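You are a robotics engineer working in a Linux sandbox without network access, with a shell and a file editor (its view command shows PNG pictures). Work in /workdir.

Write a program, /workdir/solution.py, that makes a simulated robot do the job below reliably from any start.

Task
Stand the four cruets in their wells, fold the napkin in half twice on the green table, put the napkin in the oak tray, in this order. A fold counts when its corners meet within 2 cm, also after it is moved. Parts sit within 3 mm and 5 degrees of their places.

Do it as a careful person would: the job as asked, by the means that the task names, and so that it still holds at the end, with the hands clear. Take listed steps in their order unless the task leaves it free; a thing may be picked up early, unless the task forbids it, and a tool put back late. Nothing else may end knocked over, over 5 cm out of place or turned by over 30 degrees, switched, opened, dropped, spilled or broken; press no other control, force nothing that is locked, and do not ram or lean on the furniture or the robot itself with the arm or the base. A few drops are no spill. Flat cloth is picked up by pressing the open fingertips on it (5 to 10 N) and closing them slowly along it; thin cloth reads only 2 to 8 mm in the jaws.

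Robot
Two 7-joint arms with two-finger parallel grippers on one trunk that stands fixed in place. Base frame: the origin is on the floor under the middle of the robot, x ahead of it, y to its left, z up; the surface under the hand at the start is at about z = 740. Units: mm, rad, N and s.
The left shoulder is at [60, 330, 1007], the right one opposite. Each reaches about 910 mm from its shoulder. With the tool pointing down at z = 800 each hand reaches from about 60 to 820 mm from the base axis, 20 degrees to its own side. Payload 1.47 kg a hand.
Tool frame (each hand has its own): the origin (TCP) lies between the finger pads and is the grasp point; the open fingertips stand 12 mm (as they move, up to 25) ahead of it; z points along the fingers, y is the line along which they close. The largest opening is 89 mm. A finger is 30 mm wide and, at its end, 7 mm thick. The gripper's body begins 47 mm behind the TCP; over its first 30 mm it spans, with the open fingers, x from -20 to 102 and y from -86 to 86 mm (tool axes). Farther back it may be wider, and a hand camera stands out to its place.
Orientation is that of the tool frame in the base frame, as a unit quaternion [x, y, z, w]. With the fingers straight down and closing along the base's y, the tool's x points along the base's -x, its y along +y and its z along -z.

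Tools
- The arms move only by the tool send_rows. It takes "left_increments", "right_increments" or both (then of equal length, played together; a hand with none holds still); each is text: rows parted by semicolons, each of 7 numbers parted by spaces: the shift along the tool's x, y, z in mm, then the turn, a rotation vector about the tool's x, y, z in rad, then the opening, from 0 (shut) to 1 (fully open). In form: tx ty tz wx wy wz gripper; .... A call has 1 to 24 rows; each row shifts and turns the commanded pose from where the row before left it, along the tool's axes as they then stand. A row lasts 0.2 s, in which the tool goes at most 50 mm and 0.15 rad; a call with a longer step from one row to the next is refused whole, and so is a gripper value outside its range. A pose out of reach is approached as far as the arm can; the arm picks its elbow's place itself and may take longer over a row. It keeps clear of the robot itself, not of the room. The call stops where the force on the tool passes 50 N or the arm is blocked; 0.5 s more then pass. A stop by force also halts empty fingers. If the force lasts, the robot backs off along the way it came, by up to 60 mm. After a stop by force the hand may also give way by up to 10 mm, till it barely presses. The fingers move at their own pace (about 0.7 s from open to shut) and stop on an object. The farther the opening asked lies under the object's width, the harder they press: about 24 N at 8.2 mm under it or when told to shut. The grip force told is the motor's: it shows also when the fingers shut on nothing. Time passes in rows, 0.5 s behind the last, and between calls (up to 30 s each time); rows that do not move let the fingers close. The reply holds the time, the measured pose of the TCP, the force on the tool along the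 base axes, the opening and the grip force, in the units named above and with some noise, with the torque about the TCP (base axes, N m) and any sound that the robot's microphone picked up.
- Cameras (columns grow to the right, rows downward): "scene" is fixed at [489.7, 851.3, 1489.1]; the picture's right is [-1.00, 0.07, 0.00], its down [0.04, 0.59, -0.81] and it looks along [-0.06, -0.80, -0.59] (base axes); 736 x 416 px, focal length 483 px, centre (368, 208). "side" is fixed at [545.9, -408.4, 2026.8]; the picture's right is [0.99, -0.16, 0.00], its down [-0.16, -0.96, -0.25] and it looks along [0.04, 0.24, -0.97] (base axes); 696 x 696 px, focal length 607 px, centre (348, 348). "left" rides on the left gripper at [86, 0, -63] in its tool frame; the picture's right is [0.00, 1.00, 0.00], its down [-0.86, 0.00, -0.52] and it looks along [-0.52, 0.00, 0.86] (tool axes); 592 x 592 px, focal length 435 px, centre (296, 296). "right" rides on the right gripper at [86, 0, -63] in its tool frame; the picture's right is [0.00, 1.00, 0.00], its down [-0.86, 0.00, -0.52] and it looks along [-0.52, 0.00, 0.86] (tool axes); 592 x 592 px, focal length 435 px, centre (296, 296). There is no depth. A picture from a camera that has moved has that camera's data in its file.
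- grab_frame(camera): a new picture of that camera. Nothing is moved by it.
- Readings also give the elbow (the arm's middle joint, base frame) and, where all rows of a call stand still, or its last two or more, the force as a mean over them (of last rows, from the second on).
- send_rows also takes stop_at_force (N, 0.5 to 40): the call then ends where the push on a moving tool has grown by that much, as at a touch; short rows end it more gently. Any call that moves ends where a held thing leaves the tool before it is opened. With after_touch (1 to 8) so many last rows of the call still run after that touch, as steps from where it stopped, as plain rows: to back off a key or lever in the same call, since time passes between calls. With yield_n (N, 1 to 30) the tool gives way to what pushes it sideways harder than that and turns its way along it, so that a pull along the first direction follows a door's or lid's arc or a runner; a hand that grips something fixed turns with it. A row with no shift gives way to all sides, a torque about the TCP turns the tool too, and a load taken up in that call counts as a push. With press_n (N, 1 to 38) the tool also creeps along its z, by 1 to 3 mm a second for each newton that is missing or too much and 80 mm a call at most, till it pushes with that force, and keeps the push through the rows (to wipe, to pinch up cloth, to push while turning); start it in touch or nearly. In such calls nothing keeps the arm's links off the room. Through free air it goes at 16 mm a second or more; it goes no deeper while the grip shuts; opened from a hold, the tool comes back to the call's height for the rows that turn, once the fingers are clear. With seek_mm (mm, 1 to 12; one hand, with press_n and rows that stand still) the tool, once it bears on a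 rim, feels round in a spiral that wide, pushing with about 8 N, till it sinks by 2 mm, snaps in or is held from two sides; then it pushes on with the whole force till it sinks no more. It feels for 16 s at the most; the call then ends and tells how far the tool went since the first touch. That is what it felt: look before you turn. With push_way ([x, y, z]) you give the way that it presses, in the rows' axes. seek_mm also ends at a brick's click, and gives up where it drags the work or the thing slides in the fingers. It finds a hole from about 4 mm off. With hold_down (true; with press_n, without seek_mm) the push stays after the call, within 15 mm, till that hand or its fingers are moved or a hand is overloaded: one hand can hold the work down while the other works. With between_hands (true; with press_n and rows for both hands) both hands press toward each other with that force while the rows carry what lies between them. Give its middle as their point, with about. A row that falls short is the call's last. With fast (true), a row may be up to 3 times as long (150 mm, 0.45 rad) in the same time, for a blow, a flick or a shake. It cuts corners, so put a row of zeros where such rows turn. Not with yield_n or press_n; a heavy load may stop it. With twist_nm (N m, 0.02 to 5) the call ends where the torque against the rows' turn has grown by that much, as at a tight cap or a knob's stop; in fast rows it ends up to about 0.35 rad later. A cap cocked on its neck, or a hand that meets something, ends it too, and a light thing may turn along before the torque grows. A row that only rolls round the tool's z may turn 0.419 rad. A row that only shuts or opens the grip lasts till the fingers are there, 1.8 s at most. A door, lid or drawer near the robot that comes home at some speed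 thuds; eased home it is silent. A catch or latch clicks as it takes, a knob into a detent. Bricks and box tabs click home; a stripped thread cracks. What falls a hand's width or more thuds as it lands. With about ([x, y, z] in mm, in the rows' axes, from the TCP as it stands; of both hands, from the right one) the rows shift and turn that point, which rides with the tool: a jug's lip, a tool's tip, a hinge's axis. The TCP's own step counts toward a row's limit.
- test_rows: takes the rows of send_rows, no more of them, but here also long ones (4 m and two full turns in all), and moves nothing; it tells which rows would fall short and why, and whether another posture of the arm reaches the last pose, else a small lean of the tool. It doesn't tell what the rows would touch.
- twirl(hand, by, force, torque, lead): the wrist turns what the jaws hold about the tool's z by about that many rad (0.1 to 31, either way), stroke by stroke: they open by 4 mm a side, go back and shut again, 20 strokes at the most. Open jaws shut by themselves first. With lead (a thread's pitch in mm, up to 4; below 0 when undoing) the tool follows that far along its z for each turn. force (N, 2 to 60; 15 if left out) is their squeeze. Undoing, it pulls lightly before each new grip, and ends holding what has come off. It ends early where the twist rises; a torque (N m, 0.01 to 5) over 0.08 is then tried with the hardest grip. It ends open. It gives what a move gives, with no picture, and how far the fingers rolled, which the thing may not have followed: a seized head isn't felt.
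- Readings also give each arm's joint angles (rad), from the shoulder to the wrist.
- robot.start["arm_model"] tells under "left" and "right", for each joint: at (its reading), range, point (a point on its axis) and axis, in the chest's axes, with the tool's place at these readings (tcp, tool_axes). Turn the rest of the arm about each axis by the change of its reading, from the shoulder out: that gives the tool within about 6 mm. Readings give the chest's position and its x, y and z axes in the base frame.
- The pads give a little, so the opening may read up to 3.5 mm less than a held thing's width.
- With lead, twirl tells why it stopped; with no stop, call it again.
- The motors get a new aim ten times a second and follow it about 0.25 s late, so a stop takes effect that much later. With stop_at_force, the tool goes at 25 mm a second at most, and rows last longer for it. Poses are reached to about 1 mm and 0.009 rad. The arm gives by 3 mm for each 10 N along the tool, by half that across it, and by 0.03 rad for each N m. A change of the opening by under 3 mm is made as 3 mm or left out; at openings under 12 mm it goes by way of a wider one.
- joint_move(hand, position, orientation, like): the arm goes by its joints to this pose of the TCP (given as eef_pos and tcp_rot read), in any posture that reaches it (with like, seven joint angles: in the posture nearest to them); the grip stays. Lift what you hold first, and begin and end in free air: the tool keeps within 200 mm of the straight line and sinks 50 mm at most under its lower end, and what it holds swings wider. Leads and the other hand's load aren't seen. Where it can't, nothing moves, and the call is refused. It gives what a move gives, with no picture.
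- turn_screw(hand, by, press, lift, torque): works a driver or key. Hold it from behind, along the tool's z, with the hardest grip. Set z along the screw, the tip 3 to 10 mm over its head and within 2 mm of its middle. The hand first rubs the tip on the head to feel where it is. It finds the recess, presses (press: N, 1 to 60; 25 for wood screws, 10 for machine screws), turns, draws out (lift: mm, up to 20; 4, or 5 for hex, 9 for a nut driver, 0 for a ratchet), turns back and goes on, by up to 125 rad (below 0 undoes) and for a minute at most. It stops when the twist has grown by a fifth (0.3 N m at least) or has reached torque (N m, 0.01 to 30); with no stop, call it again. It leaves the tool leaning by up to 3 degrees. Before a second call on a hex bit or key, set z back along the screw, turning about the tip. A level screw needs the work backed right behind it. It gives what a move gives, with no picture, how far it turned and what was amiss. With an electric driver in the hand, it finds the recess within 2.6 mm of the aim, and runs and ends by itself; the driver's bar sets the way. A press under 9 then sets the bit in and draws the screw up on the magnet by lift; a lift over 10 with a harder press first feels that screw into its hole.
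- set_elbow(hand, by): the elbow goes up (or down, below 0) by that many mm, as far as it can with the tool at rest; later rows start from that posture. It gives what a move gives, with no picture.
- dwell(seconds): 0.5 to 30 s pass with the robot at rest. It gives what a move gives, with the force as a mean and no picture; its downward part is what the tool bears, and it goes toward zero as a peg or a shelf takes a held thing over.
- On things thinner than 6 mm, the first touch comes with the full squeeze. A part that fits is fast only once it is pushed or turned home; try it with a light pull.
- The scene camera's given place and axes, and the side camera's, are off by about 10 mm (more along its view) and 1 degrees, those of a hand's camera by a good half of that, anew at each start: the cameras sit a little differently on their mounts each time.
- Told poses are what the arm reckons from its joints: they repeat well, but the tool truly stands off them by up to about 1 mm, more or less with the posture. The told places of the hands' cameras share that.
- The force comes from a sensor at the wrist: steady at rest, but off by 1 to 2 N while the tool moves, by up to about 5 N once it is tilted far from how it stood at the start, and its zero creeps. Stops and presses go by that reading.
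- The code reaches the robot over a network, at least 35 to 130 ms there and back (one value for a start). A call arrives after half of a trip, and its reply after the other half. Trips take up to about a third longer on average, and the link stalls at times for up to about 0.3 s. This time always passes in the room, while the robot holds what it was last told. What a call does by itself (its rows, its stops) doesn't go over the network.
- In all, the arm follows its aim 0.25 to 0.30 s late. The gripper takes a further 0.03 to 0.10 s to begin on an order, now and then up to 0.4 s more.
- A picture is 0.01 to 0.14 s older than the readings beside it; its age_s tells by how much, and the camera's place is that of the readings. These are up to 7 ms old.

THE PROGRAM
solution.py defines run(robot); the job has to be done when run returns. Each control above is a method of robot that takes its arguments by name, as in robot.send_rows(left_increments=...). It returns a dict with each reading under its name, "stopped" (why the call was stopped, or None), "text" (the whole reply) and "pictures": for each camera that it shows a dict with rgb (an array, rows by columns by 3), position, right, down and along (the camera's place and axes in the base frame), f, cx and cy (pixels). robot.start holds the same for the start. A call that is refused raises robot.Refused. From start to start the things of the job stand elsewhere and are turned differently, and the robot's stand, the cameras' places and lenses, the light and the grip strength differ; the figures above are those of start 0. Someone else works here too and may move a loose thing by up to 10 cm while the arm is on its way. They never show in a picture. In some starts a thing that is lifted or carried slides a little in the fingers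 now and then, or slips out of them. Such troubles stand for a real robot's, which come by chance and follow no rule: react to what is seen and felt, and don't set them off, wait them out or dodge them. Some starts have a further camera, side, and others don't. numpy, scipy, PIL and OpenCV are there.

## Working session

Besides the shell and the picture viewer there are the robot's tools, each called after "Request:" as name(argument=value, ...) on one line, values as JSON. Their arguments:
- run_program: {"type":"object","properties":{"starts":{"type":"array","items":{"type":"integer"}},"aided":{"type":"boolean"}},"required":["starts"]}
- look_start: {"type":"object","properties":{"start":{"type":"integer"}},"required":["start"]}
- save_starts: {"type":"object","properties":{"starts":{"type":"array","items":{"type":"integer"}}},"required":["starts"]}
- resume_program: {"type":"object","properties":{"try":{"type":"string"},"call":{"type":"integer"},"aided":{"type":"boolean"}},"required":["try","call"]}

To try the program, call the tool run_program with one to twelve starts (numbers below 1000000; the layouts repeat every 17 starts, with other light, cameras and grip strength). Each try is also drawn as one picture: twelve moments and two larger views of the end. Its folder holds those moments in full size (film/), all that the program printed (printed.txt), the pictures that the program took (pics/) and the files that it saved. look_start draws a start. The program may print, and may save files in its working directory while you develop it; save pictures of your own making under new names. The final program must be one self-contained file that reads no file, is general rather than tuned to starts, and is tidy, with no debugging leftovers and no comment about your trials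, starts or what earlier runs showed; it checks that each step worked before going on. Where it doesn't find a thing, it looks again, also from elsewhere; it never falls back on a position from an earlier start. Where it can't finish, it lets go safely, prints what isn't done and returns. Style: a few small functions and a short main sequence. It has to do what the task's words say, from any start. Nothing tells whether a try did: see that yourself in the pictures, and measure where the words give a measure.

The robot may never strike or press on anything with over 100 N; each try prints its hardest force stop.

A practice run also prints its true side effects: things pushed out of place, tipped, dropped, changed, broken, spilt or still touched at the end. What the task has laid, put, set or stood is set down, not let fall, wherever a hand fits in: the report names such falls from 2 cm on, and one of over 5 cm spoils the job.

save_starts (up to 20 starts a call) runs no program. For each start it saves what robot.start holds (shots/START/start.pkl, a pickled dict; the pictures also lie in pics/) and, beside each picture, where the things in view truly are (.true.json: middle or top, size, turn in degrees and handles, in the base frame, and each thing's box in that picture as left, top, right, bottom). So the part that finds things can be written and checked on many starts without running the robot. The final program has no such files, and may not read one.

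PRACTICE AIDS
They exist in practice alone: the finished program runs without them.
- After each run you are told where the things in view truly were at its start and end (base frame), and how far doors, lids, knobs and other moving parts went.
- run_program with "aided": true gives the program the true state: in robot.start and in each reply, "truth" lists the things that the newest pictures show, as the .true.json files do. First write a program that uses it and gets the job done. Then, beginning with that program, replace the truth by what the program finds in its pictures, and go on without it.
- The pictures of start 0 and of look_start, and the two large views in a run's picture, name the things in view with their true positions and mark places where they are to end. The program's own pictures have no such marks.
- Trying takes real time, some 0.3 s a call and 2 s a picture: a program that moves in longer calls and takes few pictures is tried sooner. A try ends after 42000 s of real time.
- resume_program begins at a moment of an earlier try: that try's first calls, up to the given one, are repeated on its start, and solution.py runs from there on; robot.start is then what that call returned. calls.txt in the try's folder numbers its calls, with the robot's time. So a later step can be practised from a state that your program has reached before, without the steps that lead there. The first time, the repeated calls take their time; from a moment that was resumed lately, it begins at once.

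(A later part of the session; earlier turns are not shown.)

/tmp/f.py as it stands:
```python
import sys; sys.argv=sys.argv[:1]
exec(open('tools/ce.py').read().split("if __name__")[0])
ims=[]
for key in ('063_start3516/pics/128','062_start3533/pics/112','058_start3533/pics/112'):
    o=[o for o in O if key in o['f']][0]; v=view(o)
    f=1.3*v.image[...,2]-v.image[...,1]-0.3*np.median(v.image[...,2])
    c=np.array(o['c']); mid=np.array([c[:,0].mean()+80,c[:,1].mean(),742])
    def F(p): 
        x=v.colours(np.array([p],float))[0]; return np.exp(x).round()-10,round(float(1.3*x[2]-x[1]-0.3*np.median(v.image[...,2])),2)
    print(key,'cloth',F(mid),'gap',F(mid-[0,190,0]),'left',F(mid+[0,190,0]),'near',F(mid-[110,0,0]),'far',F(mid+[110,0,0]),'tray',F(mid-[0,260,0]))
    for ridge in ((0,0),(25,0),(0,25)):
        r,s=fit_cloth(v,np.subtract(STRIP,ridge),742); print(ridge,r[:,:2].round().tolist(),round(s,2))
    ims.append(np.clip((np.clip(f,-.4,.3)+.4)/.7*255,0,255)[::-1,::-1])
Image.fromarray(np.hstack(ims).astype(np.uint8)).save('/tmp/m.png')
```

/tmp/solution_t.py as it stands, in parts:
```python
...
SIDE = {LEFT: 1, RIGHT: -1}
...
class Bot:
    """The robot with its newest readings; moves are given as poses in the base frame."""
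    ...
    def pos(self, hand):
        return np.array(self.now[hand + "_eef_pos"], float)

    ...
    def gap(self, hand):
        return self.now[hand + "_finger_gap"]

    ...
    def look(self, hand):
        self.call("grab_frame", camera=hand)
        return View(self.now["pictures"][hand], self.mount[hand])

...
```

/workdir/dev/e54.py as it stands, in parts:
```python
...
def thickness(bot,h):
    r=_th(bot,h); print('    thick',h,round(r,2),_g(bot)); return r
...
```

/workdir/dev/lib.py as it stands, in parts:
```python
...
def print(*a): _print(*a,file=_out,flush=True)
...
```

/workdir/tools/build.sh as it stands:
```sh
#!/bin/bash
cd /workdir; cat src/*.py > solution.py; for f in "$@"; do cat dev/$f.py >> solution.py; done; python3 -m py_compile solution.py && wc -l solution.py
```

Request:
run_program(starts=[3727,3676,3659,3710,3693,3642,3680,3641,3654,3666,3670,3691], aided=true)

```text
start 3727: the program ran to its end; ended at 156 s after 98 calls; force stops 0; side effects: none; picture: runs/102_start3727/film.png
truly, at the start (base frame, mm): salt shaker middle [575.0, 254.0, 771.0], turned 114.0 degrees; pepper shaker middle [456.0, 369.0, 773.0], turned 58.0 degrees; vinegar cruet middle [428.0, 229.0, 785.0], turned -125.0 degrees; oil cruet middle [605.0, 356.0, 785.0], turned -62.0 degrees; napkin middle [563.0, 6.0, 741.0], its own corners [[766.0, -120.0, 741.0], [689.0, 204.0, 741.0], [362.0, 130.0, 741.0], [434.0, -193.0, 741.0]], 100% lying open; green table top [745.0, -33.0, 740.0], turned 90.0 degrees; oak tray top [524.0, -330.0, 748.0], turned 90.0 degrees
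truly, at the end (base frame, mm): salt shaker middle [575.0, 254.0, 771.0], turned 114.0 degrees; pepper shaker middle [456.0, 369.0, 773.0], turned 58.0 degrees; vinegar cruet middle [428.0, 229.0, 785.0], turned -125.0 degrees; oil cruet middle [605.0, 356.0, 785.0], turned -62.0 degrees; napkin middle [523.0, -328.0, 750.0], its own corners [[446.0, -245.0, 750.0], [446.0, -246.0, 751.0], [443.0, -245.0, 752.0], [447.0, -247.0, 749.0]], 26% lying open; green table top [745.0, -33.0, 740.0], turned 90.0 degrees; oak tray top [524.0, -330.0, 748.0], turned 90.0 degrees; oak tray middle [560.0, -330.0, 752.0], turned -90.0 degrees; tray leaflet middle [968.0, -187.0, 873.0], turned -73.0 degrees

start 3676: the program ran to its end; ended at 169 s after 97 calls; force stops 0; side effects: none; picture: runs/102_start3676/film.png
truly, at the start (base frame, mm): salt shaker middle [575.0, 254.0, 771.0], turned 114.0 degrees; pepper shaker middle [456.0, 369.0, 773.0], turned 58.0 degrees; vinegar cruet middle [428.0, 229.0, 785.0], turned -125.0 degrees; oil cruet middle [605.0, 356.0, 785.0], turned -62.0 degrees; napkin middle [563.0, 6.0, 741.0], its own corners [[766.0, -120.0, 741.0], [689.0, 204.0, 741.0], [362.0, 130.0, 741.0], [434.0, -193.0, 741.0]], 100% lying open; green table top [745.0, -33.0, 740.0], turned 90.0 degrees; oak tray top [524.0, -330.0, 748.0], turned 90.0 degrees; oak tray middle [560.0, -330.0, 752.0], turned -90.0 degrees
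truly, at the end (base frame, mm): salt shaker middle [575.0, 254.0, 771.0], turned 114.0 degrees; pepper shaker middle [456.0, 369.0, 773.0], turned 58.0 degrees; vinegar cruet middle [428.0, 229.0, 785.0], turned -125.0 degrees; oil cruet middle [605.0, 356.0, 785.0], turned -62.0 degrees; napkin middle [528.0, -327.0, 750.0], its own corners [[454.0, -242.0, 749.0], [454.0, -242.0, 750.0], [452.0, -241.0, 751.0], [452.0, -246.0, 749.0]], 26% lying open; green table top [745.0, -33.0, 740.0], turned 90.0 degrees; oak tray top [524.0, -330.0, 748.0], turned 90.0 degrees; oak tray middle [560.0, -330.0, 752.0], turned -90.0 degrees; tray leaflet middle [968.0, -187.0, 873.0], turned -73.0 degrees

start 3659: the program ran to its end; ended at 173 s after 97 calls; force stops 0; side effects: none; picture: runs/102_start3659/film.png
truly, at the start (base frame, mm): salt shaker middle [575.0, 254.0, 771.0], turned 114.0 degrees; pepper shaker middle [456.0, 369.0, 773.0], turned 58.0 degrees; vinegar cruet middle [427.0, 229.0, 785.0], turned -125.0 degrees; oil cruet middle [605.0, 356.0, 785.0], turned -62.0 degrees; napkin middle [563.0, 6.0, 741.0], its own corners [[766.0, -120.0, 741.0], [689.0, 205.0, 741.0], [362.0, 130.0, 741.0], [435.0, -193.0, 741.0]], 100% lying open; green table top [745.0, -33.0, 740.0], turned 90.0 degrees; oak tray top [524.0, -330.0, 748.0], turned 90.0 degrees; oak tray middle [560.0, -330.0, 752.0], turned -90.0 degrees
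truly, at the end (base frame, mm): salt shaker middle [575.0, 254.0, 771.0], turned 114.0 degrees; pepper shaker middle [456.0, 369.0, 773.0], turned 58.0 degrees; vinegar cruet middle [427.0, 229.0, 785.0], turned -125.0 degrees; oil cruet middle [605.0, 356.0, 785.0], turned -62.0 degrees; napkin middle [527.0, -328.0, 750.0], its own corners [[454.0, -241.0, 749.0], [454.0, -242.0, 750.0], [452.0, -241.0, 751.0], [449.0, -248.0, 749.0]], 26% lying open; green table top [745.0, -33.0, 740.0], turned 90.0 degrees; oak tray top [524.0, -330.0, 748.0], turned 90.0 degrees; oak tray middle [560.0, -330.0, 752.0], turned -90.0 degrees; tray leaflet middle [968.0, -187.0, 873.0], turned -73.0 degrees

start 3710: the program ran to its end; ended at 157 s after 99 calls; force stops 0; side effects: none; picture: runs/102_start3710/film.png
truly, at the start (base frame, mm): salt shaker middle [575.0, 254.0, 771.0], turned 114.0 degrees; pepper shaker middle [456.0, 369.0, 773.0], turned 58.0 degrees; vinegar cruet middle [428.0, 229.0, 785.0], turned -125.0 degrees; oil cruet middle [605.0, 356.0, 785.0], turned -62.0 degrees; napkin middle [563.0, 6.0, 741.0], its own corners [[766.0, -120.0, 741.0], [689.0, 204.0, 741.0], [362.0, 130.0, 741.0], [434.0, -193.0, 741.0]], 100% lying open; green table top [745.0, -33.0, 740.0], turned 90.0 degrees; oak tray top [524.0, -330.0, 748.0], turned 90.0 degrees
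truly, at the end (base frame, mm): salt shaker middle [575.0, 254.0, 771.0], turned 114.0 degrees; pepper shaker middle [456.0, 369.0, 773.0], turned 58.0 degrees; vinegar cruet middle [428.0, 229.0, 785.0], turned -125.0 degrees; oil cruet middle [605.0, 356.0, 785.0], turned -62.0 degrees; napkin middle [523.0, -329.0, 750.0], its own corners [[446.0, -245.0, 749.0], [447.0, -246.0, 750.0], [445.0, -244.0, 752.0], [446.0, -249.0, 749.0]], 26% lying open; green table top [745.0, -33.0, 740.0], turned 90.0 degrees; oak tray top [524.0, -330.0, 748.0], turned 90.0 degrees; oak tray middle [560.0, -330.0, 752.0], turned -90.0 degrees; tray leaflet middle [968.0, -187.0, 873.0], turned -73.0 degrees

start 3693: the program ran to its end; ended at 158 s after 96 calls; force stops 0; side effects: none; picture: runs/102_start3693/film.png
truly, at the start (base frame, mm): salt shaker middle [575.0, 254.0, 771.0], turned 114.0 degrees; pepper shaker middle [456.0, 369.0, 773.0], turned 58.0 degrees; vinegar cruet middle [427.0, 229.0, 785.0], turned -125.0 degrees; oil cruet middle [605.0, 356.0, 785.0], turned -62.0 degrees; napkin middle [563.0, 6.0, 741.0], its own corners [[766.0, -120.0, 741.0], [689.0, 205.0, 741.0], [362.0, 130.0, 741.0], [435.0, -193.0, 741.0]], 100% lying open; green table top [745.0, -33.0, 740.0], turned 90.0 degrees; oak tray top [524.0, -330.0, 748.0], turned 90.0 degrees; oak tray middle [560.0, -330.0, 752.0], turned -90.0 degrees
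truly, at the end (base frame, mm): salt shaker middle [575.0, 254.0, 771.0], turned 114.0 degrees; pepper shaker middle [456.0, 369.0, 773.0], turned 58.0 degrees; vinegar cruet middle [427.0, 229.0, 785.0], turned -125.0 degrees; oil cruet middle [605.0, 356.0, 785.0], turned -62.0 degrees; napkin middle [525.0, -328.0, 750.0], its own corners [[448.0, -244.0, 749.0], [449.0, -246.0, 751.0], [447.0, -244.0, 752.0], [448.0, -252.0, 749.0]], 26% lying open; green table top [745.0, -33.0, 740.0], turned 90.0 degrees; oak tray top [524.0, -330.0, 748.0], turned 90.0 degrees; oak tray middle [560.0, -330.0, 752.0], turned -90.0 degrees; tray leaflet middle [968.0, -187.0, 873.0], turned -73.0 degrees

start 3642: the program ran to its end; ended at 173 s after 97 calls; force stops 0; side effects: none; picture: runs/102_start3642/film.png
truly, at the start (base frame, mm): salt shaker middle [575.0, 254.0, 771.0], turned 114.0 degrees; pepper shaker middle [456.0, 369.0, 773.0], turned 58.0 degrees; vinegar cruet middle [428.0, 229.0, 785.0], turned -125.0 degrees; oil cruet middle [605.0, 356.0, 785.0], turned -62.0 degrees; napkin middle [563.0, 6.0, 741.0], its own corners [[766.0, -120.0, 741.0], [689.0, 204.0, 741.0], [362.0, 130.0, 741.0], [434.0, -193.0, 741.0]], 100% lying open; green table top [745.0, -33.0, 740.0], turned 90.0 degrees; oak tray top [524.0, -330.0, 748.0], turned 90.0 degrees; oak tray middle [560.0, -330.0, 752.0], turned -90.0 degrees
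truly, at the end (base frame, mm): salt shaker middle [575.0, 254.0, 771.0], turned 114.0 degrees; pepper shaker middle [456.0, 369.0, 773.0], turned 58.0 degrees; vinegar cruet middle [428.0, 229.0, 785.0], turned -125.0 degrees; oil cruet middle [605.0, 356.0, 785.0], turned -62.0 degrees; napkin middle [526.0, -330.0, 750.0], its own corners [[454.0, -243.0, 749.0], [454.0, -243.0, 751.0], [453.0, -241.0, 751.0], [453.0, -247.0, 749.0]], 26% lying open; green table top [745.0, -33.0, 740.0], turned 90.0 degrees; oak tray top [524.0, -330.0, 748.0], turned 90.0 degrees; oak tray middle [560.0, -330.0, 752.0], turned -90.0 degrees; tray leaflet middle [968.0, -187.0, 873.0], turned -73.0 degrees

start 3680: the program ran to its end; ended at 169 s after 100 calls; force stops 0; side effects: none; picture: runs/102_start3680/film.png
truly, at the start (base frame, mm): salt shaker middle [315.0, 330.0, 771.0], turned -113.0 degrees; pepper shaker middle [484.0, 406.0, 773.0], turned 5.0 degrees; vinegar cruet middle [437.0, 273.0, 785.0], turned 61.0 degrees; oil cruet middle [549.0, 380.0, 785.0], turned -164.0 degrees; napkin middle [428.0, 4.0, 741.0], its own corners [[613.0, -146.0, 741.0], [577.0, 188.0, 741.0], [243.0, 152.0, 741.0], [275.0, -177.0, 741.0]], 100% lying open; green table top [595.0, -33.0, 740.0], turned 90.0 degrees; oak tray top [374.0, -330.0, 748.0], turned 90.0 degrees; oak tray middle [410.0, -330.0, 752.0], turned -90.0 degrees; tray leaflet middle [802.0, -276.0, 873.0], turned -79.0 degrees
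truly, at the end (base frame, mm): salt shaker middle [315.0, 330.0, 771.0], turned -113.0 degrees; pepper shaker middle [484.0, 406.0, 773.0], turned 5.0 degrees; vinegar cruet middle [437.0, 273.0, 785.0], turned 61.0 degrees; oil cruet middle [549.0, 380.0, 785.0], turned -164.0 degrees; napkin middle [374.0, -328.0, 750.0], its own corners [[299.0, -243.0, 749.0], [296.0, -244.0, 750.0], [295.0, -245.0, 751.0], [296.0, -249.0, 749.0]], 26% lying open; green table top [595.0, -33.0, 740.0], turned 90.0 degrees; oak tray top [374.0, -330.0, 748.0], turned 90.0 degrees; oak tray middle [410.0, -330.0, 752.0], turned -90.0 degrees; tray leaflet middle [802.0, -276.0, 873.0], turned -79.0 degrees

start 3641: the program ran to its end; ended at 162 s after 97 calls; force stops 0; side effects: none; picture: runs/102_start3641/film.png
truly, at the start (base frame, mm): salt shaker middle [350.0, 285.0, 771.0], turned 160.0 degrees; pepper shaker middle [638.0, 226.0, 773.0], turned -82.0 degrees; vinegar cruet middle [702.0, 211.0, 785.0], turned -20.0 degrees; oil cruet middle [471.0, 261.0, 785.0], turned -67.0 degrees; napkin middle [494.0, -27.0, 741.0], its own corners [[690.0, -162.0, 741.0], [627.0, 168.0, 741.0], [298.0, 106.0, 741.0], [356.0, -219.0, 741.0]], 100% lying open; green table top [695.0, -83.0, 740.0], turned 90.0 degrees; oak tray top [474.0, -380.0, 748.0], turned 90.0 degrees; oak tray middle [510.0, -380.0, 752.0], turned -90.0 degrees
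truly, at the end (base frame, mm): salt shaker middle [350.0, 285.0, 771.0], turned 160.0 degrees; pepper shaker middle [638.0, 226.0, 773.0], turned -82.0 degrees; vinegar cruet middle [702.0, 211.0, 785.0], turned -20.0 degrees; oil cruet middle [471.0, 261.0, 785.0], turned -67.0 degrees; napkin middle [474.0, -378.0, 750.0], its own corners [[398.0, -294.0, 749.0], [398.0, -293.0, 750.0], [397.0, -293.0, 751.0], [397.0, -297.0, 749.0]], 26% lying open; green table top [695.0, -83.0, 740.0], turned 90.0 degrees; oak tray top [474.0, -380.0, 748.0], turned 90.0 degrees; oak tray middle [510.0, -380.0, 752.0], turned -90.0 degrees; tray leaflet middle [866.0, -306.0, 873.0], turned -92.0 degrees

start 3654: the program ran to its end; ended at 199 s after 119 calls; force stops 0; side effects: none; picture: runs/102_start3654/film.png
truly, at the start (base frame, mm): salt shaker middle [389.0, 217.0, 771.0], turned 177.0 degrees; pepper shaker middle [458.0, 300.0, 773.0], turned -67.0 degrees; vinegar cruet middle [601.0, 382.0, 785.0], turned -100.0 degrees; oil cruet middle [683.0, 264.0, 785.0], turned 56.0 degrees; napkin middle [578.0, 68.0, 742.0], its own corners [[768.0, -73.0, 741.0], [723.0, 249.0, 741.0], [390.0, 204.0, 740.0], [432.0, -116.0, 741.0]], 98% lying open; green table top [745.0, -33.0, 740.0], turned 90.0 degrees; oak tray top [524.0, -330.0, 748.0], turned 90.0 degrees
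truly, at the end (base frame, mm): salt shaker middle [389.0, 217.0, 771.0], turned 177.0 degrees; pepper shaker middle [458.0, 300.0, 773.0], turned -67.0 degrees; vinegar cruet middle [601.0, 382.0, 785.0], turned -100.0 degrees; oil cruet middle [683.0, 264.0, 785.0], turned 56.0 degrees; napkin middle [524.0, -330.0, 750.0], its own corners [[448.0, -246.0, 750.0], [447.0, -246.0, 751.0], [446.0, -246.0, 752.0], [449.0, -249.0, 749.0]], 26% lying open; green table top [745.0, -33.0, 740.0], turned 90.0 degrees; oak tray top [524.0, -330.0, 748.0], turned 90.0 degrees; oak tray middle [560.0, -330.0, 752.0], turned -90.0 degrees; tray leaflet middle [978.0, -222.0, 873.0], turned -94.0 degrees

start 3666: the program ran to its end; ended at 161 s after 93 calls; force stops 0; side effects: none; picture: runs/102_start3666/film.png
truly, at the start (base frame, mm): salt shaker middle [424.0, 228.0, 771.0], turned 151.0 degrees; pepper shaker middle [724.0, 218.0, 773.0], turned 13.0 degrees; vinegar cruet middle [520.0, 232.0, 785.0], turned 95.0 degrees; oil cruet middle [714.0, 292.0, 785.0], turned -131.0 degrees; napkin middle [518.0, 11.0, 741.0], its own corners [[707.0, -134.0, 741.0], [661.0, 199.0, 741.0], [329.0, 154.0, 741.0], [370.0, -175.0, 741.0]], 100% lying open; green table top [695.0, -33.0, 740.0], turned 90.0 degrees; oak tray top [474.0, -330.0, 748.0], turned 90.0 degrees; oak tray middle [510.0, -330.0, 752.0], turned -90.0 degrees
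truly, at the end (base frame, mm): salt shaker middle [424.0, 228.0, 771.0], turned 151.0 degrees; pepper shaker middle [724.0, 218.0, 773.0], turned 13.0 degrees; vinegar cruet middle [520.0, 232.0, 785.0], turned 95.0 degrees; oil cruet middle [714.0, 292.0, 785.0], turned -131.0 degrees; napkin middle [475.0, -328.0, 750.0], its own corners [[399.0, -245.0, 749.0], [396.0, -245.0, 750.0], [394.0, -245.0, 751.0], [398.0, -248.0, 749.0]], 27% lying open; green table top [695.0, -33.0, 740.0], turned 90.0 degrees; oak tray top [474.0, -330.0, 748.0], turned 90.0 degrees; oak tray middle [510.0, -330.0, 752.0], turned -90.0 degrees; tray leaflet middle [928.0, -227.0, 873.0], turned -94.0 degrees

start 3670: the program ran to its end; ended at 168 s after 100 calls; force stops 0; side effects: none; picture: runs/102_start3670/film.png
truly, at the start (base frame, mm): salt shaker middle [736.0, 235.0, 771.0], turned -85.0 degrees; pepper shaker middle [496.0, 252.0, 773.0], turned -148.0 degrees; vinegar cruet middle [276.0, 271.0, 785.0], turned 28.0 degrees; oil cruet middle [433.0, 206.0, 785.0], turned -1.0 degrees; napkin middle [419.0, -33.0, 741.0], its own corners [[617.0, -167.0, 741.0], [552.0, 164.0, 741.0], [223.0, 98.0, 741.0], [283.0, -227.0, 741.0]], 100% lying open; green table top [595.0, -83.0, 740.0], turned 90.0 degrees; oak tray top [374.0, -380.0, 748.0], turned 90.0 degrees; oak tray middle [410.0, -380.0, 752.0], turned -90.0 degrees
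truly, at the end (base frame, mm): salt shaker middle [736.0, 235.0, 771.0], turned -85.0 degrees; pepper shaker middle [496.0, 252.0, 773.0], turned -148.0 degrees; vinegar cruet middle [276.0, 271.0, 785.0], turned 28.0 degrees; oil cruet middle [433.0, 206.0, 785.0], turned -1.0 degrees; napkin middle [376.0, -381.0, 750.0], its own corners [[302.0, -296.0, 749.0], [301.0, -295.0, 750.0], [300.0, -295.0, 751.0], [300.0, -301.0, 749.0]], 26% lying open; green table top [595.0, -83.0, 740.0], turned 90.0 degrees; oak tray top [374.0, -380.0, 748.0], turned 90.0 degrees; oak tray middle [410.0, -380.0, 752.0], turned -90.0 degrees; tray leaflet middle [796.0, -339.0, 873.0], turned -75.0 degrees

start 3691: the program ran to its end; ended at 247 s after 143 calls; force stops 0; side effects: none; picture: runs/102_start3691/film.png
truly, at the start (base frame, mm): salt shaker middle [296.0, 328.0, 771.0], turned -48.0 degrees; pepper shaker middle [296.0, 390.0, 773.0], turned -177.0 degrees; vinegar cruet middle [480.0, 376.0, 785.0], turned 64.0 degrees; oil cruet middle [706.0, 302.0, 785.0], turned 84.0 degrees; napkin middle [445.0, 82.0, 741.0], its own corners [[636.0, -60.0, 741.0], [586.0, 272.0, 741.0], [254.0, 222.0, 741.0], [300.0, -106.0, 741.0]], 100% lying open; green table top [595.0, 17.0, 740.0], turned 90.0 degrees; oak tray top [374.0, -280.0, 748.0], turned 90.0 degrees; oak tray middle [410.0, -280.0, 752.0], turned -90.0 degrees
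truly, at the end (base frame, mm): salt shaker middle [296.0, 328.0, 771.0], turned -48.0 degrees; pepper shaker middle [296.0, 390.0, 773.0], turned -177.0 degrees; vinegar cruet middle [480.0, 376.0, 785.0], turned 64.0 degrees; oil cruet middle [706.0, 302.0, 785.0], turned 84.0 degrees; napkin middle [376.0, -278.0, 750.0], its own corners [[305.0, -193.0, 749.0], [302.0, -191.0, 750.0], [300.0, -190.0, 751.0], [304.0, -196.0, 749.0]], 26% lying open; green table top [595.0, 17.0, 740.0], turned 90.0 degrees; oak tray top [374.0, -280.0, 748.0], turned 90.0 degrees; oak tray middle [410.0, -280.0, 752.0], turned -90.0 degrees; tray leaflet middle [816.0, -183.0, 873.0], turned -99.0 degrees
```

```bash
cd /workdir; for k in 3727 3676 3691; do echo "== $k"; sed -n '/SECOND/,$p' runs/102_start$k/log.txt | cut -c1-210 | head -28; done; for f in runs/102_*/log.txt; do echo $f $(sed -n '/SECOND/,$p' $f | grep thick | awk '{print $2,$3}'); done
```

```text
== 3727
SECOND
    bear_on [(48.7, 1.9, np.float64(26.0), [-1.5, 1.0, 10.0]), (49.3, 2.1, np.float64(27.1), [-1.2, -0.4, 9.8])]
    slide [(4.0, 9.7, np.float64(27.4), [0.5, 0.2, 8.8]), (5.6, 6.0, np.float64(29.3), [0.8, 0.3, 9.8])]
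61 t100 squeeze ('l', 3.1, 20.0) ('r', 4.0, 27.8)
    squeeze [(3.1, 20.0, np.float64(27.8), [-0.2, -0.3, 1.5]), (4.0, 27.8, np.float64(30.0), [-0.1, -0.3, 0.1])]
    thick left 2.94 [(3.1, 19.8, np.float64(38.1), [0.1, -0.2, -0.6]), (4.0, 28.3, np.float64(39.6), [-0.1, 0.1, -0.1])]
    thick right 4.01 [(3.1, 19.8, np.float64(38.1), [0.1, -0.2, -0.6]), (4.0, 28.3, np.float64(39.6), [-0.1, 0.1, -0.1])]
  # 67 110.5 ['release'] ['left hand out of reach, approached as far as the arm can: row 3 (row 3: the arm is stretched; short by 24.0 mm'] 
77 t125 spot_cloth [[590, -46], [588, 123], [420, 122], [424, -48]] [170. 169. 170. 166.] 0.93 TRUE pairs 16 3 all 16 top 756 [[422, 120], [421, 119], [418, 119], [417, 105]]
77 t125 is_neat True
81 t130 find_tray [ 561.2 -329.3   -0. ] [ 1.2  0.7 -0. ]
    bear_on [(88.7, 0.1, np.float64(280.0), [0.3, -0.1, -0.6]), (50.8, 2.3, np.float64(23.2), [-1.1, 1.8, 9.0])]
    slide [(88.7, 0.0, np.float64(280.1), [0.3, -0.3, -0.7]), (3.7, 28.0, np.float64(26.7), [0.1, -2.4, 13.3])]
    thick right 3.1 [(88.7, 0.1, np.float64(280.0), [0.2, -0.2, -0.6]), (3.1, 28.2, np.float64(36.8), [0.1, 0.1, -0.1])]
98 t156 spot_cloth [[607, -422], [616, -247], [444, -243], [440, -416]] [176. 172. 173. 167.] 0.98 TRUE pairs 2 3 all 5 top 764 [[446, -245], [446, -246], [443, -245], [447, -247]]
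98 t156 is_neat True
END real 455 t 156.3 TRUE pairs 2 3 all 5 top 764 [[446, -245], [446, -246], [443, -245], [447, -247]]
== 3676
SECOND
    bear_on [(48.5, 1.8, np.float64(25.9), [-1.3, 0.8, 10.1]), (48.8, 1.4, np.float64(28.0), [-0.8, -0.7, 8.8])]
    slide [(3.2, 27.7, np.float64(27.4), [-0.9, 0.1, 9.5]), (5.1, 10.6, np.float64(29.6), [2.1, 0.2, 10.0])]
60 t110 squeeze ('l', 3.2, 27.9) ('r', 4.0, 27.6)
    squeeze [(3.2, 27.9, np.float64(27.4), [-1.1, 0.3, 9.7]), (4.0, 27.6, np.float64(30.1), [1.4, -0.1, 0.6])]
    thick left 2.88 [(2.9, 27.1, np.float64(38.3), [-2.2, -0.2, -0.1]), (4.0, 27.6, np.float64(40.8), [2.2, 0.3, -0.2])]
    thick right 3.99 [(2.9, 27.1, np.float64(38.3), [-2.2, -0.2, -0.1]), (4.0, 27.6, np.float64(40.8), [2.2, 0.3, -0.2])]
  # 66 122.2 ['release'] ['left hand out of reach, approached as far as the arm can: row 3 (row 3: the arm is stretched; short by 24.0 mm'] 
76 t138 spot_cloth [[578, -48], [587, 121], [418, 130], [411, -39]] [169. 169. 169. 167.] 0.96 TRUE pairs 12 5 all 12 top 754 [[421, 126], [422, 126], [417, 125], [415, 116]]
76 t138 is_neat True
80 t142 find_tray [ 561.8 -328.4    0.2] [1.8 1.6 0.2]
    bear_on [(88.7, 0.1, np.float64(279.9), [-0.3, -0.1, -0.2]), (50.7, 2.1, np.float64(23.9), [-0.8, 2.0, 9.4])]
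    slide [(88.7, 0.0, np.float64(280.0), [-0.5, -0.2, -0.3]), (3.2, 27.8, np.float64(27.2), [0.5, -2.6, 11.7])]
    thick right 2.89 [(88.7, 0.1, np.float64(279.9), [-0.4, -0.2, -0.2]), (2.9, 27.7, np.float64(37.5), [0.5, -0.1, -0.2])]
97 t169 spot_cloth [[611, -422], [623, -248], [453, -238], [446, -412]] [174. 171. 174. 165.] 0.92 TRUE pairs 4 2 all 5 top 766 [[454, -242], [454, -242], [452, -241], [452, -246]]
97 t169 is_neat True
END real 475 t 168.8 TRUE pairs 4 2 all 5 top 766 [[454, -242], [454, -242], [452, -241], [452, -246]]
== 3691
SECOND
    bear_on [(48.8, 1.2, np.float64(25.7), [0.7, 0.1, 8.9]), (48.8, 1.6, np.float64(26.9), [-0.9, 0.2, 8.3])]
    slide [(2.9, 27.8, np.float64(28.0), [0.0, 0.5, 10.7]), (4.8, 4.1, np.float64(29.1), [1.0, 1.2, 11.3])]
60 t113 squeeze ('l', 2.9, 27.8) ('r', 2.1, 24.2)
    squeeze [(2.9, 27.8, np.float64(28.0), [-0.3, 0.5, 11.0]), (2.1, 24.2, np.float64(30.5), [0.5, 0.5, 0.3])]
    thick left 2.9 [(2.9, 28.0, np.float64(39.5), [0.3, -0.1, -0.2]), (2.1, 24.0, np.float64(39.3), [0.4, 0.7, 0.0])]
    thick right 2.02 [(2.9, 28.0, np.float64(39.5), [0.3, -0.1, -0.2]), (2.1, 24.0, np.float64(39.3), [0.4, 0.7, 0.0])]
    slide [(70.5, 1.8, np.float64(21.7), [-0.4, 0.6, 6.9]), (69.5, 0.0, np.float64(23.0), [0.4, 0.6, 5.1])]
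75 t135 spot_cloth [[579, -129], [596, 207], [427, 213], [420, -113]] [337. 169. 326. 159.] 0.89 TRUE pairs 9 2 all 325 top 757 [[408, -111], [427, 212], [426, 213], [407, -102]]
  # 80 REFUSED joint_move it found no way there; nothing moved
    bear_on [(24.9, 0.7, np.float64(27.2), [-0.8, 0.4, 6.0]), (23.9, 0.7, np.float64(26.7), [-1.0, -0.2, 6.1])]
88 t153 smooth SM
93 t160 spot_cloth [[575, -133], [595, 203], [430, 217], [410, -122]] [337. 165. 340. 165.] 0.97 TRUE pairs 5 3 all 340 top 745 [[408, -121], [428, 215], [428, 218], [407, -116]]
93 t160 is_neat True
    bear_on [(48.8, 1.5, np.float64(25.5), [-0.7, 1.2, 10.1]), (48.8, 2.2, np.float64(27.3), [-0.7, -0.8, 10.1])]
    slide [(3.2, 28.3, np.float64(27.3), [-0.2, 0.2, 11.3]), (4.0, 15.6, np.float64(28.9), [0.1, 0.7, 13.5])]
104 t181 squeeze ('l', 3.2, 28.3) ('r', 4.0, 15.6)
    squeeze [(3.2, 28.3, np.float64(27.3), [-0.2, 0.2, 11.3]), (4.0, 15.6, np.float64(28.9), [0.1, 0.7, 13.5])]
    thick left 2.9 [(2.9, 28.0, np.float64(39.0), [-0.1, 0.1, 0.2]), (3.6, 27.6, np.float64(39.9), [0.0, 0.3, 0.0])]
    thick right 3.59 [(2.9, 28.0, np.float64(39.0), [-0.1, 0.1, 0.2]), (3.6, 27.6, np.float64(39.9), [0.0, 0.3, 0.0])]
120 t211 spot_cloth [[584, -20], [587, 151], [419, 154], [420, -17]] [171. 169. 171. 165.] 0.97 TRUE pairs 12 3 all 12 top 755 [[422, 153], [420, 154], [417, 154], [418, 142]]
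120 t211 is_neat True
126 t218 find_tray [ 410.3 -279.6   -0.3] [ 0.3  0.4 -0.3]
    bear_on [(88.7, 0.0, np.float64(280.1), [0.1, 0.4, 0.2]), (50.4, 1.8, np.float64(23.1), [-1.3, 2.3, 9.4])]
    slide [(88.7, 0.0, np.float64(280.2), [0.3, 0.3, 0.0]), (4.0, 17.1, np.float64(26.3), [0.5, -2.7, 12.7])]
    thick right 3.19 [(88.7, 0.1, np.float64(280.1), [0.0, 0.1, 0.3]), (3.2, 27.6, np.float64(36.2), [0.2, 0.3, -0.1])]
143 t246 spot_cloth [[454, -377], [473, -203], [300, -190], [290, -365]] [175. 173. 175. 164.] 0.95 TRUE pairs 3 2 all 7 top 763 [[305, -193], [302, -191], [300, -190], [304, -196]]
143 t246 is_neat True
runs/102_start3641/log.txt left 2.87 right 3.77 right 3.18
runs/102_start3642/log.txt left 2.3 right 3.6 right 3.1
runs/102_start3654/log.txt left 2.99 right 4.0 right 3.2
runs/102_start3659/log.txt left 2.95 right 3.9 right 3.1
runs/102_start3666/log.txt left 3.27 right 3.98 right 3.65
runs/102_start3670/log.txt left 3.04 right 3.9 right 3.2
runs/102_start3676/log.txt left 2.88 right 3.99 right 2.89
runs/102_start3680/log.txt left 2.95 right 3.9 right 3.84
runs/102_start3691/log.txt left 2.9 right 2.02 left 2.9 right 3.59 right 3.19
runs/102_start3693/log.txt left 2.97 right 3.53 right 3.14
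runs/102_start3710/log.txt left 3.0 right 4.58 right 3.51
runs/102_start3727/log.txt left 2.94 right 4.01 right 3.1
```

```bash
cd /workdir; for i in 44 45 46 47 48 49 50; do echo "--- e$i: $(sed -n '2,3p' dev/e$i.py | cut -c1-150 | tr '\n' ' ')"; done; cat dev/e48.py | cut -c1-220; for n in 085 086 087 088 089 090 091 092; do d=$(ls -d runs/${n}_* | head -1); echo $n $(grep -A1 -n "^# [a-z]" $d/solution.py | grep -v "\-\-\-\-" | tail -2 | head -1 | cut -c1-120); done
```

```text
--- e44:  # second-fold pinch: readings and true geometry of each try 
--- e45: # ways to restore the strip after a (provoked) miss of the lower layer STARTS=[3516,3518,3521,3523,3527,3540,3525,3528,3530,3533,3535,3538] 
--- e46: from PIL import Image def _peek(bot,scene,tag): 
--- e47: from PIL import Image def _peek(bot,scene,tag=None): 
--- e48: from PIL import Image def _peek(bot,scene,tag=None): 
--- e49: # one provoked miss (upright fingers, or the open edge first), then the program's own way on def _run(robot): 
--- e50: # repeated laying of the doubled strip without letting go def _pk(bot): 

from PIL import Image
def _peek(bot,scene,tag=None):
    r=bot.robot.grab_frame(camera='right'); p=r['pictures']['right']
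    if tag: Image.fromarray(np.asarray(p['rgb'],np.uint8)).save('pk_%s_right.png'%tag)
    t=[t for t in r['truth'] if t['name']=='napkin']
    if not t: return None
    c=np.array(t[0]['own_corners']); s=scene.napkin
    u=unit(heading_of(s[1]+s[2]-s[0]-s[3])-90); v=np.cross(UP,u)
    return [round(x) for x in (c-bot.pos(RIGHT))@v*[-1,1,1,-1]]
_t=[0]
def _g(bot):
    dt=bot.now['time_s']-_t[0]; _t[0]=bot.now['time_s']
    return '%.1fs '%dt+' '.join('%.1f@%d'%(bot.gap(h),bot.now[h+'_grasp_force']) for h in SIDE)
def _lift(bot,spots,by): bot.play({hand: [(bot.pos(hand) + UP * by, bot.rot(hand), 0)] * 5 for hand in spots})
def _slide(bot,spots,gaps,force=10):
    def shift(hand,gap): return spots[hand][1].apply([0,0,tip(bot.asked[hand])-tip(gap)])
    bot.play({h:[(bot.pos(h)+shift(h,g)+[0.1*(-1)**r,0,0],bot.rot(h),g) for r,g in enumerate(gaps[h])] for h in spots},press_n=force)
def _var(name,L,R):
    def f(bot,spots,n):
        _slide(bot,spots,{LEFT:L,RIGHT:R}); n('sl',1); squeeze(bot,spots); n('sq')
    f.__name__=name; return f
VAR=[_var('L3',[0]*5,[48,48,48,0,0]),_var('L1',[0]*3,[48,0,0]),_var('S8',[*np.linspace(48,0,9)[1:],0,0],[*np.linspace(48,0,9),0])]
LAST=_var('R3',[48,48,48,0,0],[0]*5)
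def _cycle(bot,scene,i,var):
    b=_state(scene); out=['%s %d'%(var.__name__,i),'pre%s'%[*b['a'],*b['b'],b['top']]]
    def n(tag,peek=0,save=None):
        out.append(tag+' '+_g(bot)+(' %s'%_peek(bot,scene,save) if peek else ''))
    spots=_spots(bot,scene,14)
    bear_on(bot,spots,48,10); _g(bot)
    var(bot,spots,n)
    _lift(bot,spots,18); n('up',1,'b%d'%i)
    print('CYC',' | '.join(out))
    bot.line({hand: (bot.pos(hand) - UP * 10, None, None) for hand in spots}, step=8)
    bot.grip(spots, [0, 0], press_n=8); slide(bot, spots, 70, 3, 8); release(bot, spots, UP * 40, 70)
    bot.go(LEFT, bot.pos(LEFT) + [0, 350, 30])
    if i<NT-1: find_napkin(bot,scene,STRIP); _edge(bot,scene,12); flatten(bot,scene,STRIP)
NT=5
def _run(robot):
    k=STARTS.index(startno())
    bot,scene=Bot(robot),Scene(); measure_tray(bot,scene)
    try:
        fold_once(bot,scene)
        for i in range(NT): _cycle(bot,scene,i,VAR[(i+k)%len(VAR)] if i<NT-1 else LAST)
    except Failed as e: print('Stopped',e)
085 1318:# second-fold pinch: readings and true geometry of each try
086 1317:# ways to restore the strip after a (provoked) miss of the lower layer
087 1317:# thickness against true offset of the layers; a second grip in place
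088 1317:# thickness against true offset of the layers; a second grip in place
089 1317:# thickness against true offset of the layers; a second grip in place
090 1366:# one provoked miss (upright fingers, or the open edge first), then the program's own way on
091 1366:# repeated laying of the doubled strip without letting go
092grep: warning: stray \ before -
grep: warning: stray \ before -
grep: warning: stray \ before -
grep: warning: stray \ before -
grep: warning: stray \ before -
grep: warning: stray \ before -
grep: warning: stray \ before -
grep: warning: stray \ before -
grep: warning: stray \ before -
grep: warning: stray \ before -
grep: warning: stray \ before -
grep: warning: stray \ before -
grep: warning: stray \ before -
grep: warning: stray \ before -
grep: warning: stray \ before -
grep: warning: stray \ before -
grep: warning: stray \ before -
grep: warning: stray \ before -
grep: warning: stray \ before -
grep: warning: stray \ before -
grep: warning: stray \ before -
grep: warning: stray \ before -
grep: warning: stray \ before -
grep: warning: stray \ before -
```

```bash
cd /workdir; cat > dev/e55.py <<'E'

# readings and true napkin at a resumed moment
from PIL import Image
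def _run(robot):
    bot=Bot(robot)
    _print('t',bot.now['time_s'])
    for h in SIDE:
        _print(h,bot.pos(h),bot.gap(h),bot.now[h+'_grasp_force'],round(thickness(bot,h),2),bot.now[h+'_force'])
    for h in SIDE: bot.look(h)
    t=K.get('napkin'); _print(t and t['own_corners'],t and t['top_z'])
E
tools/build.sh log e55; sed -n '287,291p' runs/101_start3727/calls.txt
```

```text
1344 solution.py
287 403.1 s joint_move
288 405.1 s joint_move
289 405.1 s grab_frame
290 407.9 s joint_move
291 409.1 s joint_move
```

Request:
resume_program(try="101_start3727", call=302, aided=true)

```text
start 3727: the program ran to its end; ended at 421 s after 2 calls; force stops 0; side effects: tt napkin is still touched; picture: runs/103_start3727/film.png
truly, at the start (base frame, mm): salt shaker middle [575.0, 254.0, 771.0], turned 114.0 degrees; pepper shaker middle [456.0, 369.0, 773.0], turned 58.0 degrees; vinegar cruet middle [428.0, 229.0, 785.0], turned -125.0 degrees; oil cruet middle [605.0, 356.0, 785.0], turned -62.0 degrees; napkin middle [563.0, 6.0, 741.0], its own corners [[766.0, -120.0, 741.0], [689.0, 204.0, 741.0], [362.0, 130.0, 741.0], [434.0, -193.0, 741.0]], 100% lying open; green table top [745.0, -33.0, 740.0], turned 90.0 degrees; oak tray top [524.0, -330.0, 748.0], turned 90.0 degrees
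truly, at the end (base frame, mm): salt shaker middle [681.0, -233.0, 779.0], turned 97.0 degrees; pepper shaker middle [680.0, -288.0, 781.0], turned 11.0 degrees; vinegar cruet middle [679.0, -348.0, 793.0], turned -123.0 degrees; oil cruet middle [680.0, -418.0, 793.0], turned -86.0 degrees; napkin middle [521.0, 9.0, 743.0], its own corners [[440.0, -141.0, 741.0], [443.0, 157.0, 741.0], [441.0, 158.0, 742.0], [439.0, -139.0, 741.0]], 46% lying open; green table top [745.0, -33.0, 740.0], turned 90.0 degrees; oak tray top [524.0, -330.0, 748.0], turned 90.0 degrees; oak tray middle [560.0, -330.0, 752.0], turned -90.0 degrees; tray leaflet middle [968.0, -187.0, 873.0], turned -73.0 degrees
t 420.8
left [594.1  11.3 778.3] 4.0 9.1 3.62 [0.1, -0.1, -0.6]
right [460.3   9.5 780.1] 3.7 26.1 3.66 [-0.2, 0.3, 0.2]
[[440.0, -141.0, 741.0], [443.0, 157.0, 741.0], [441.0, 158.0, 742.0], [439.0, -139.0, 741.0]] 771.0
```

Request:
resume_program(try="101_start3727", call=347, aided=true)

```text
start 3727: the program ran to its end; ended at 496 s after 2 calls; force stops 0; side effects: tt napkin is still touched; picture: runs/104_start3727/film.png
truly, at the start (base frame, mm): salt shaker middle [575.0, 254.0, 771.0], turned 114.0 degrees; pepper shaker middle [456.0, 369.0, 773.0], turned 58.0 degrees; vinegar cruet middle [428.0, 229.0, 785.0], turned -125.0 degrees; oil cruet middle [605.0, 356.0, 785.0], turned -62.0 degrees; napkin middle [563.0, 6.0, 741.0], its own corners [[766.0, -120.0, 741.0], [689.0, 204.0, 741.0], [362.0, 130.0, 741.0], [434.0, -193.0, 741.0]], 100% lying open; green table top [745.0, -33.0, 740.0], turned 90.0 degrees; oak tray top [524.0, -330.0, 748.0], turned 90.0 degrees
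truly, at the end (base frame, mm): salt shaker middle [681.0, -233.0, 779.0], turned 97.0 degrees; pepper shaker middle [680.0, -288.0, 781.0], turned 11.0 degrees; vinegar cruet middle [679.0, -348.0, 793.0], turned -123.0 degrees; oil cruet middle [680.0, -418.0, 793.0], turned -86.0 degrees; napkin middle [525.0, 17.0, 743.0], its own corners [[459.0, -141.0, 741.0], [436.0, 159.0, 741.0], [433.0, 155.0, 741.0], [457.0, -135.0, 742.0]], 45% lying open; green table top [745.0, -33.0, 740.0], turned 90.0 degrees; oak tray top [524.0, -330.0, 748.0], turned 90.0 degrees; oak tray middle [560.0, -330.0, 752.0], turned -90.0 degrees; tray leaflet middle [968.0, -187.0, 873.0], turned -73.0 degrees
t 496.3
left [592.2   7.6 778. ] 1.9 14.2 1.62 [0.1, -0.3, -0.6]
right [457.1  14.4 780.2] 1.9 15.1 1.64 [-0.3, 0.1, 0.2]
[[459.0, -141.0, 741.0], [436.0, 159.0, 741.0], [433.0, 155.0, 741.0], [457.0, -135.0, 742.0]] 773.0
```

Request:
resume_program(try="101_start3727", call=393, aided=true)

```text
start 3727: the program ran to its end; ended at 568 s after 2 calls; force stops 0; side effects: tt napkin is still touched; picture: runs/105_start3727/film.png
truly, at the start (base frame, mm): salt shaker middle [575.0, 254.0, 771.0], turned 114.0 degrees; pepper shaker middle [456.0, 369.0, 773.0], turned 58.0 degrees; vinegar cruet middle [428.0, 229.0, 785.0], turned -125.0 degrees; oil cruet middle [605.0, 356.0, 785.0], turned -62.0 degrees; napkin middle [563.0, 6.0, 741.0], its own corners [[766.0, -120.0, 741.0], [689.0, 204.0, 741.0], [362.0, 130.0, 741.0], [434.0, -193.0, 741.0]], 100% lying open; green table top [745.0, -33.0, 740.0], turned 90.0 degrees; oak tray top [524.0, -330.0, 748.0], turned 90.0 degrees
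truly, at the end (base frame, mm): salt shaker middle [681.0, -233.0, 779.0], turned 97.0 degrees; pepper shaker middle [680.0, -288.0, 781.0], turned 11.0 degrees; vinegar cruet middle [679.0, -348.0, 793.0], turned -123.0 degrees; oil cruet middle [680.0, -418.0, 793.0], turned -86.0 degrees; napkin middle [526.0, 30.0, 744.0], its own corners [[445.0, -118.0, 741.0], [451.0, 182.0, 741.0], [450.0, 179.0, 741.0], [445.0, -116.0, 741.0]], 45% lying open; green table top [745.0, -33.0, 740.0], turned 90.0 degrees; oak tray top [524.0, -330.0, 748.0], turned 90.0 degrees; oak tray middle [560.0, -330.0, 752.0], turned -90.0 degrees; tray leaflet middle [968.0, -187.0, 873.0], turned -73.0 degrees
t 567.4
left [593.   16.2 779.3] 2.8 27.4 2.79 [0.0, -0.3, -0.6]
right [460.   16.  780.6] 3.7 18.4 3.51 [-0.3, 0.4, 0.3]
[[445.0, -118.0, 741.0], [451.0, 182.0, 741.0], [450.0, 179.0, 741.0], [445.0, -116.0, 741.0]] 776.0
```

```bash
cd /workdir; tools/build.sh; cmp solution.py solution_v10.py && echo same_as_v10; ls runs | tail -3; ls runs/104_start3727/pics
```

```text
1266 solution.py
same_as_v10
103_start3727
104_start3727
105_start3727
394_left.json
394_left.png
395_right.json
395_right.png
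```

```bash
cd /workdir; python3 - <<'E'
from PIL import Image
import glob
fs=[f for n in (103,104,105) for f in sorted(glob.glob(f'runs/{n}_start3727/pics/*.png'))]
print(fs)
im=Image.new('RGB',(3*450,2*450))
for i,f in enumerate(fs[:6]): im.paste(Image.open(f).convert('RGB').resize((450,450)),((i//2)*450,(i%2)*450))
im.save('/tmp/m.png')
E
```

```text
['runs/103_start3727/pics/344_left.png', 'runs/103_start3727/pics/345_right.png', 'runs/104_start3727/pics/394_left.png', 'runs/104_start3727/pics/395_right.png', 'runs/105_start3727/pics/444_left.png', 'runs/105_start3727/pics/445_right.png']
```

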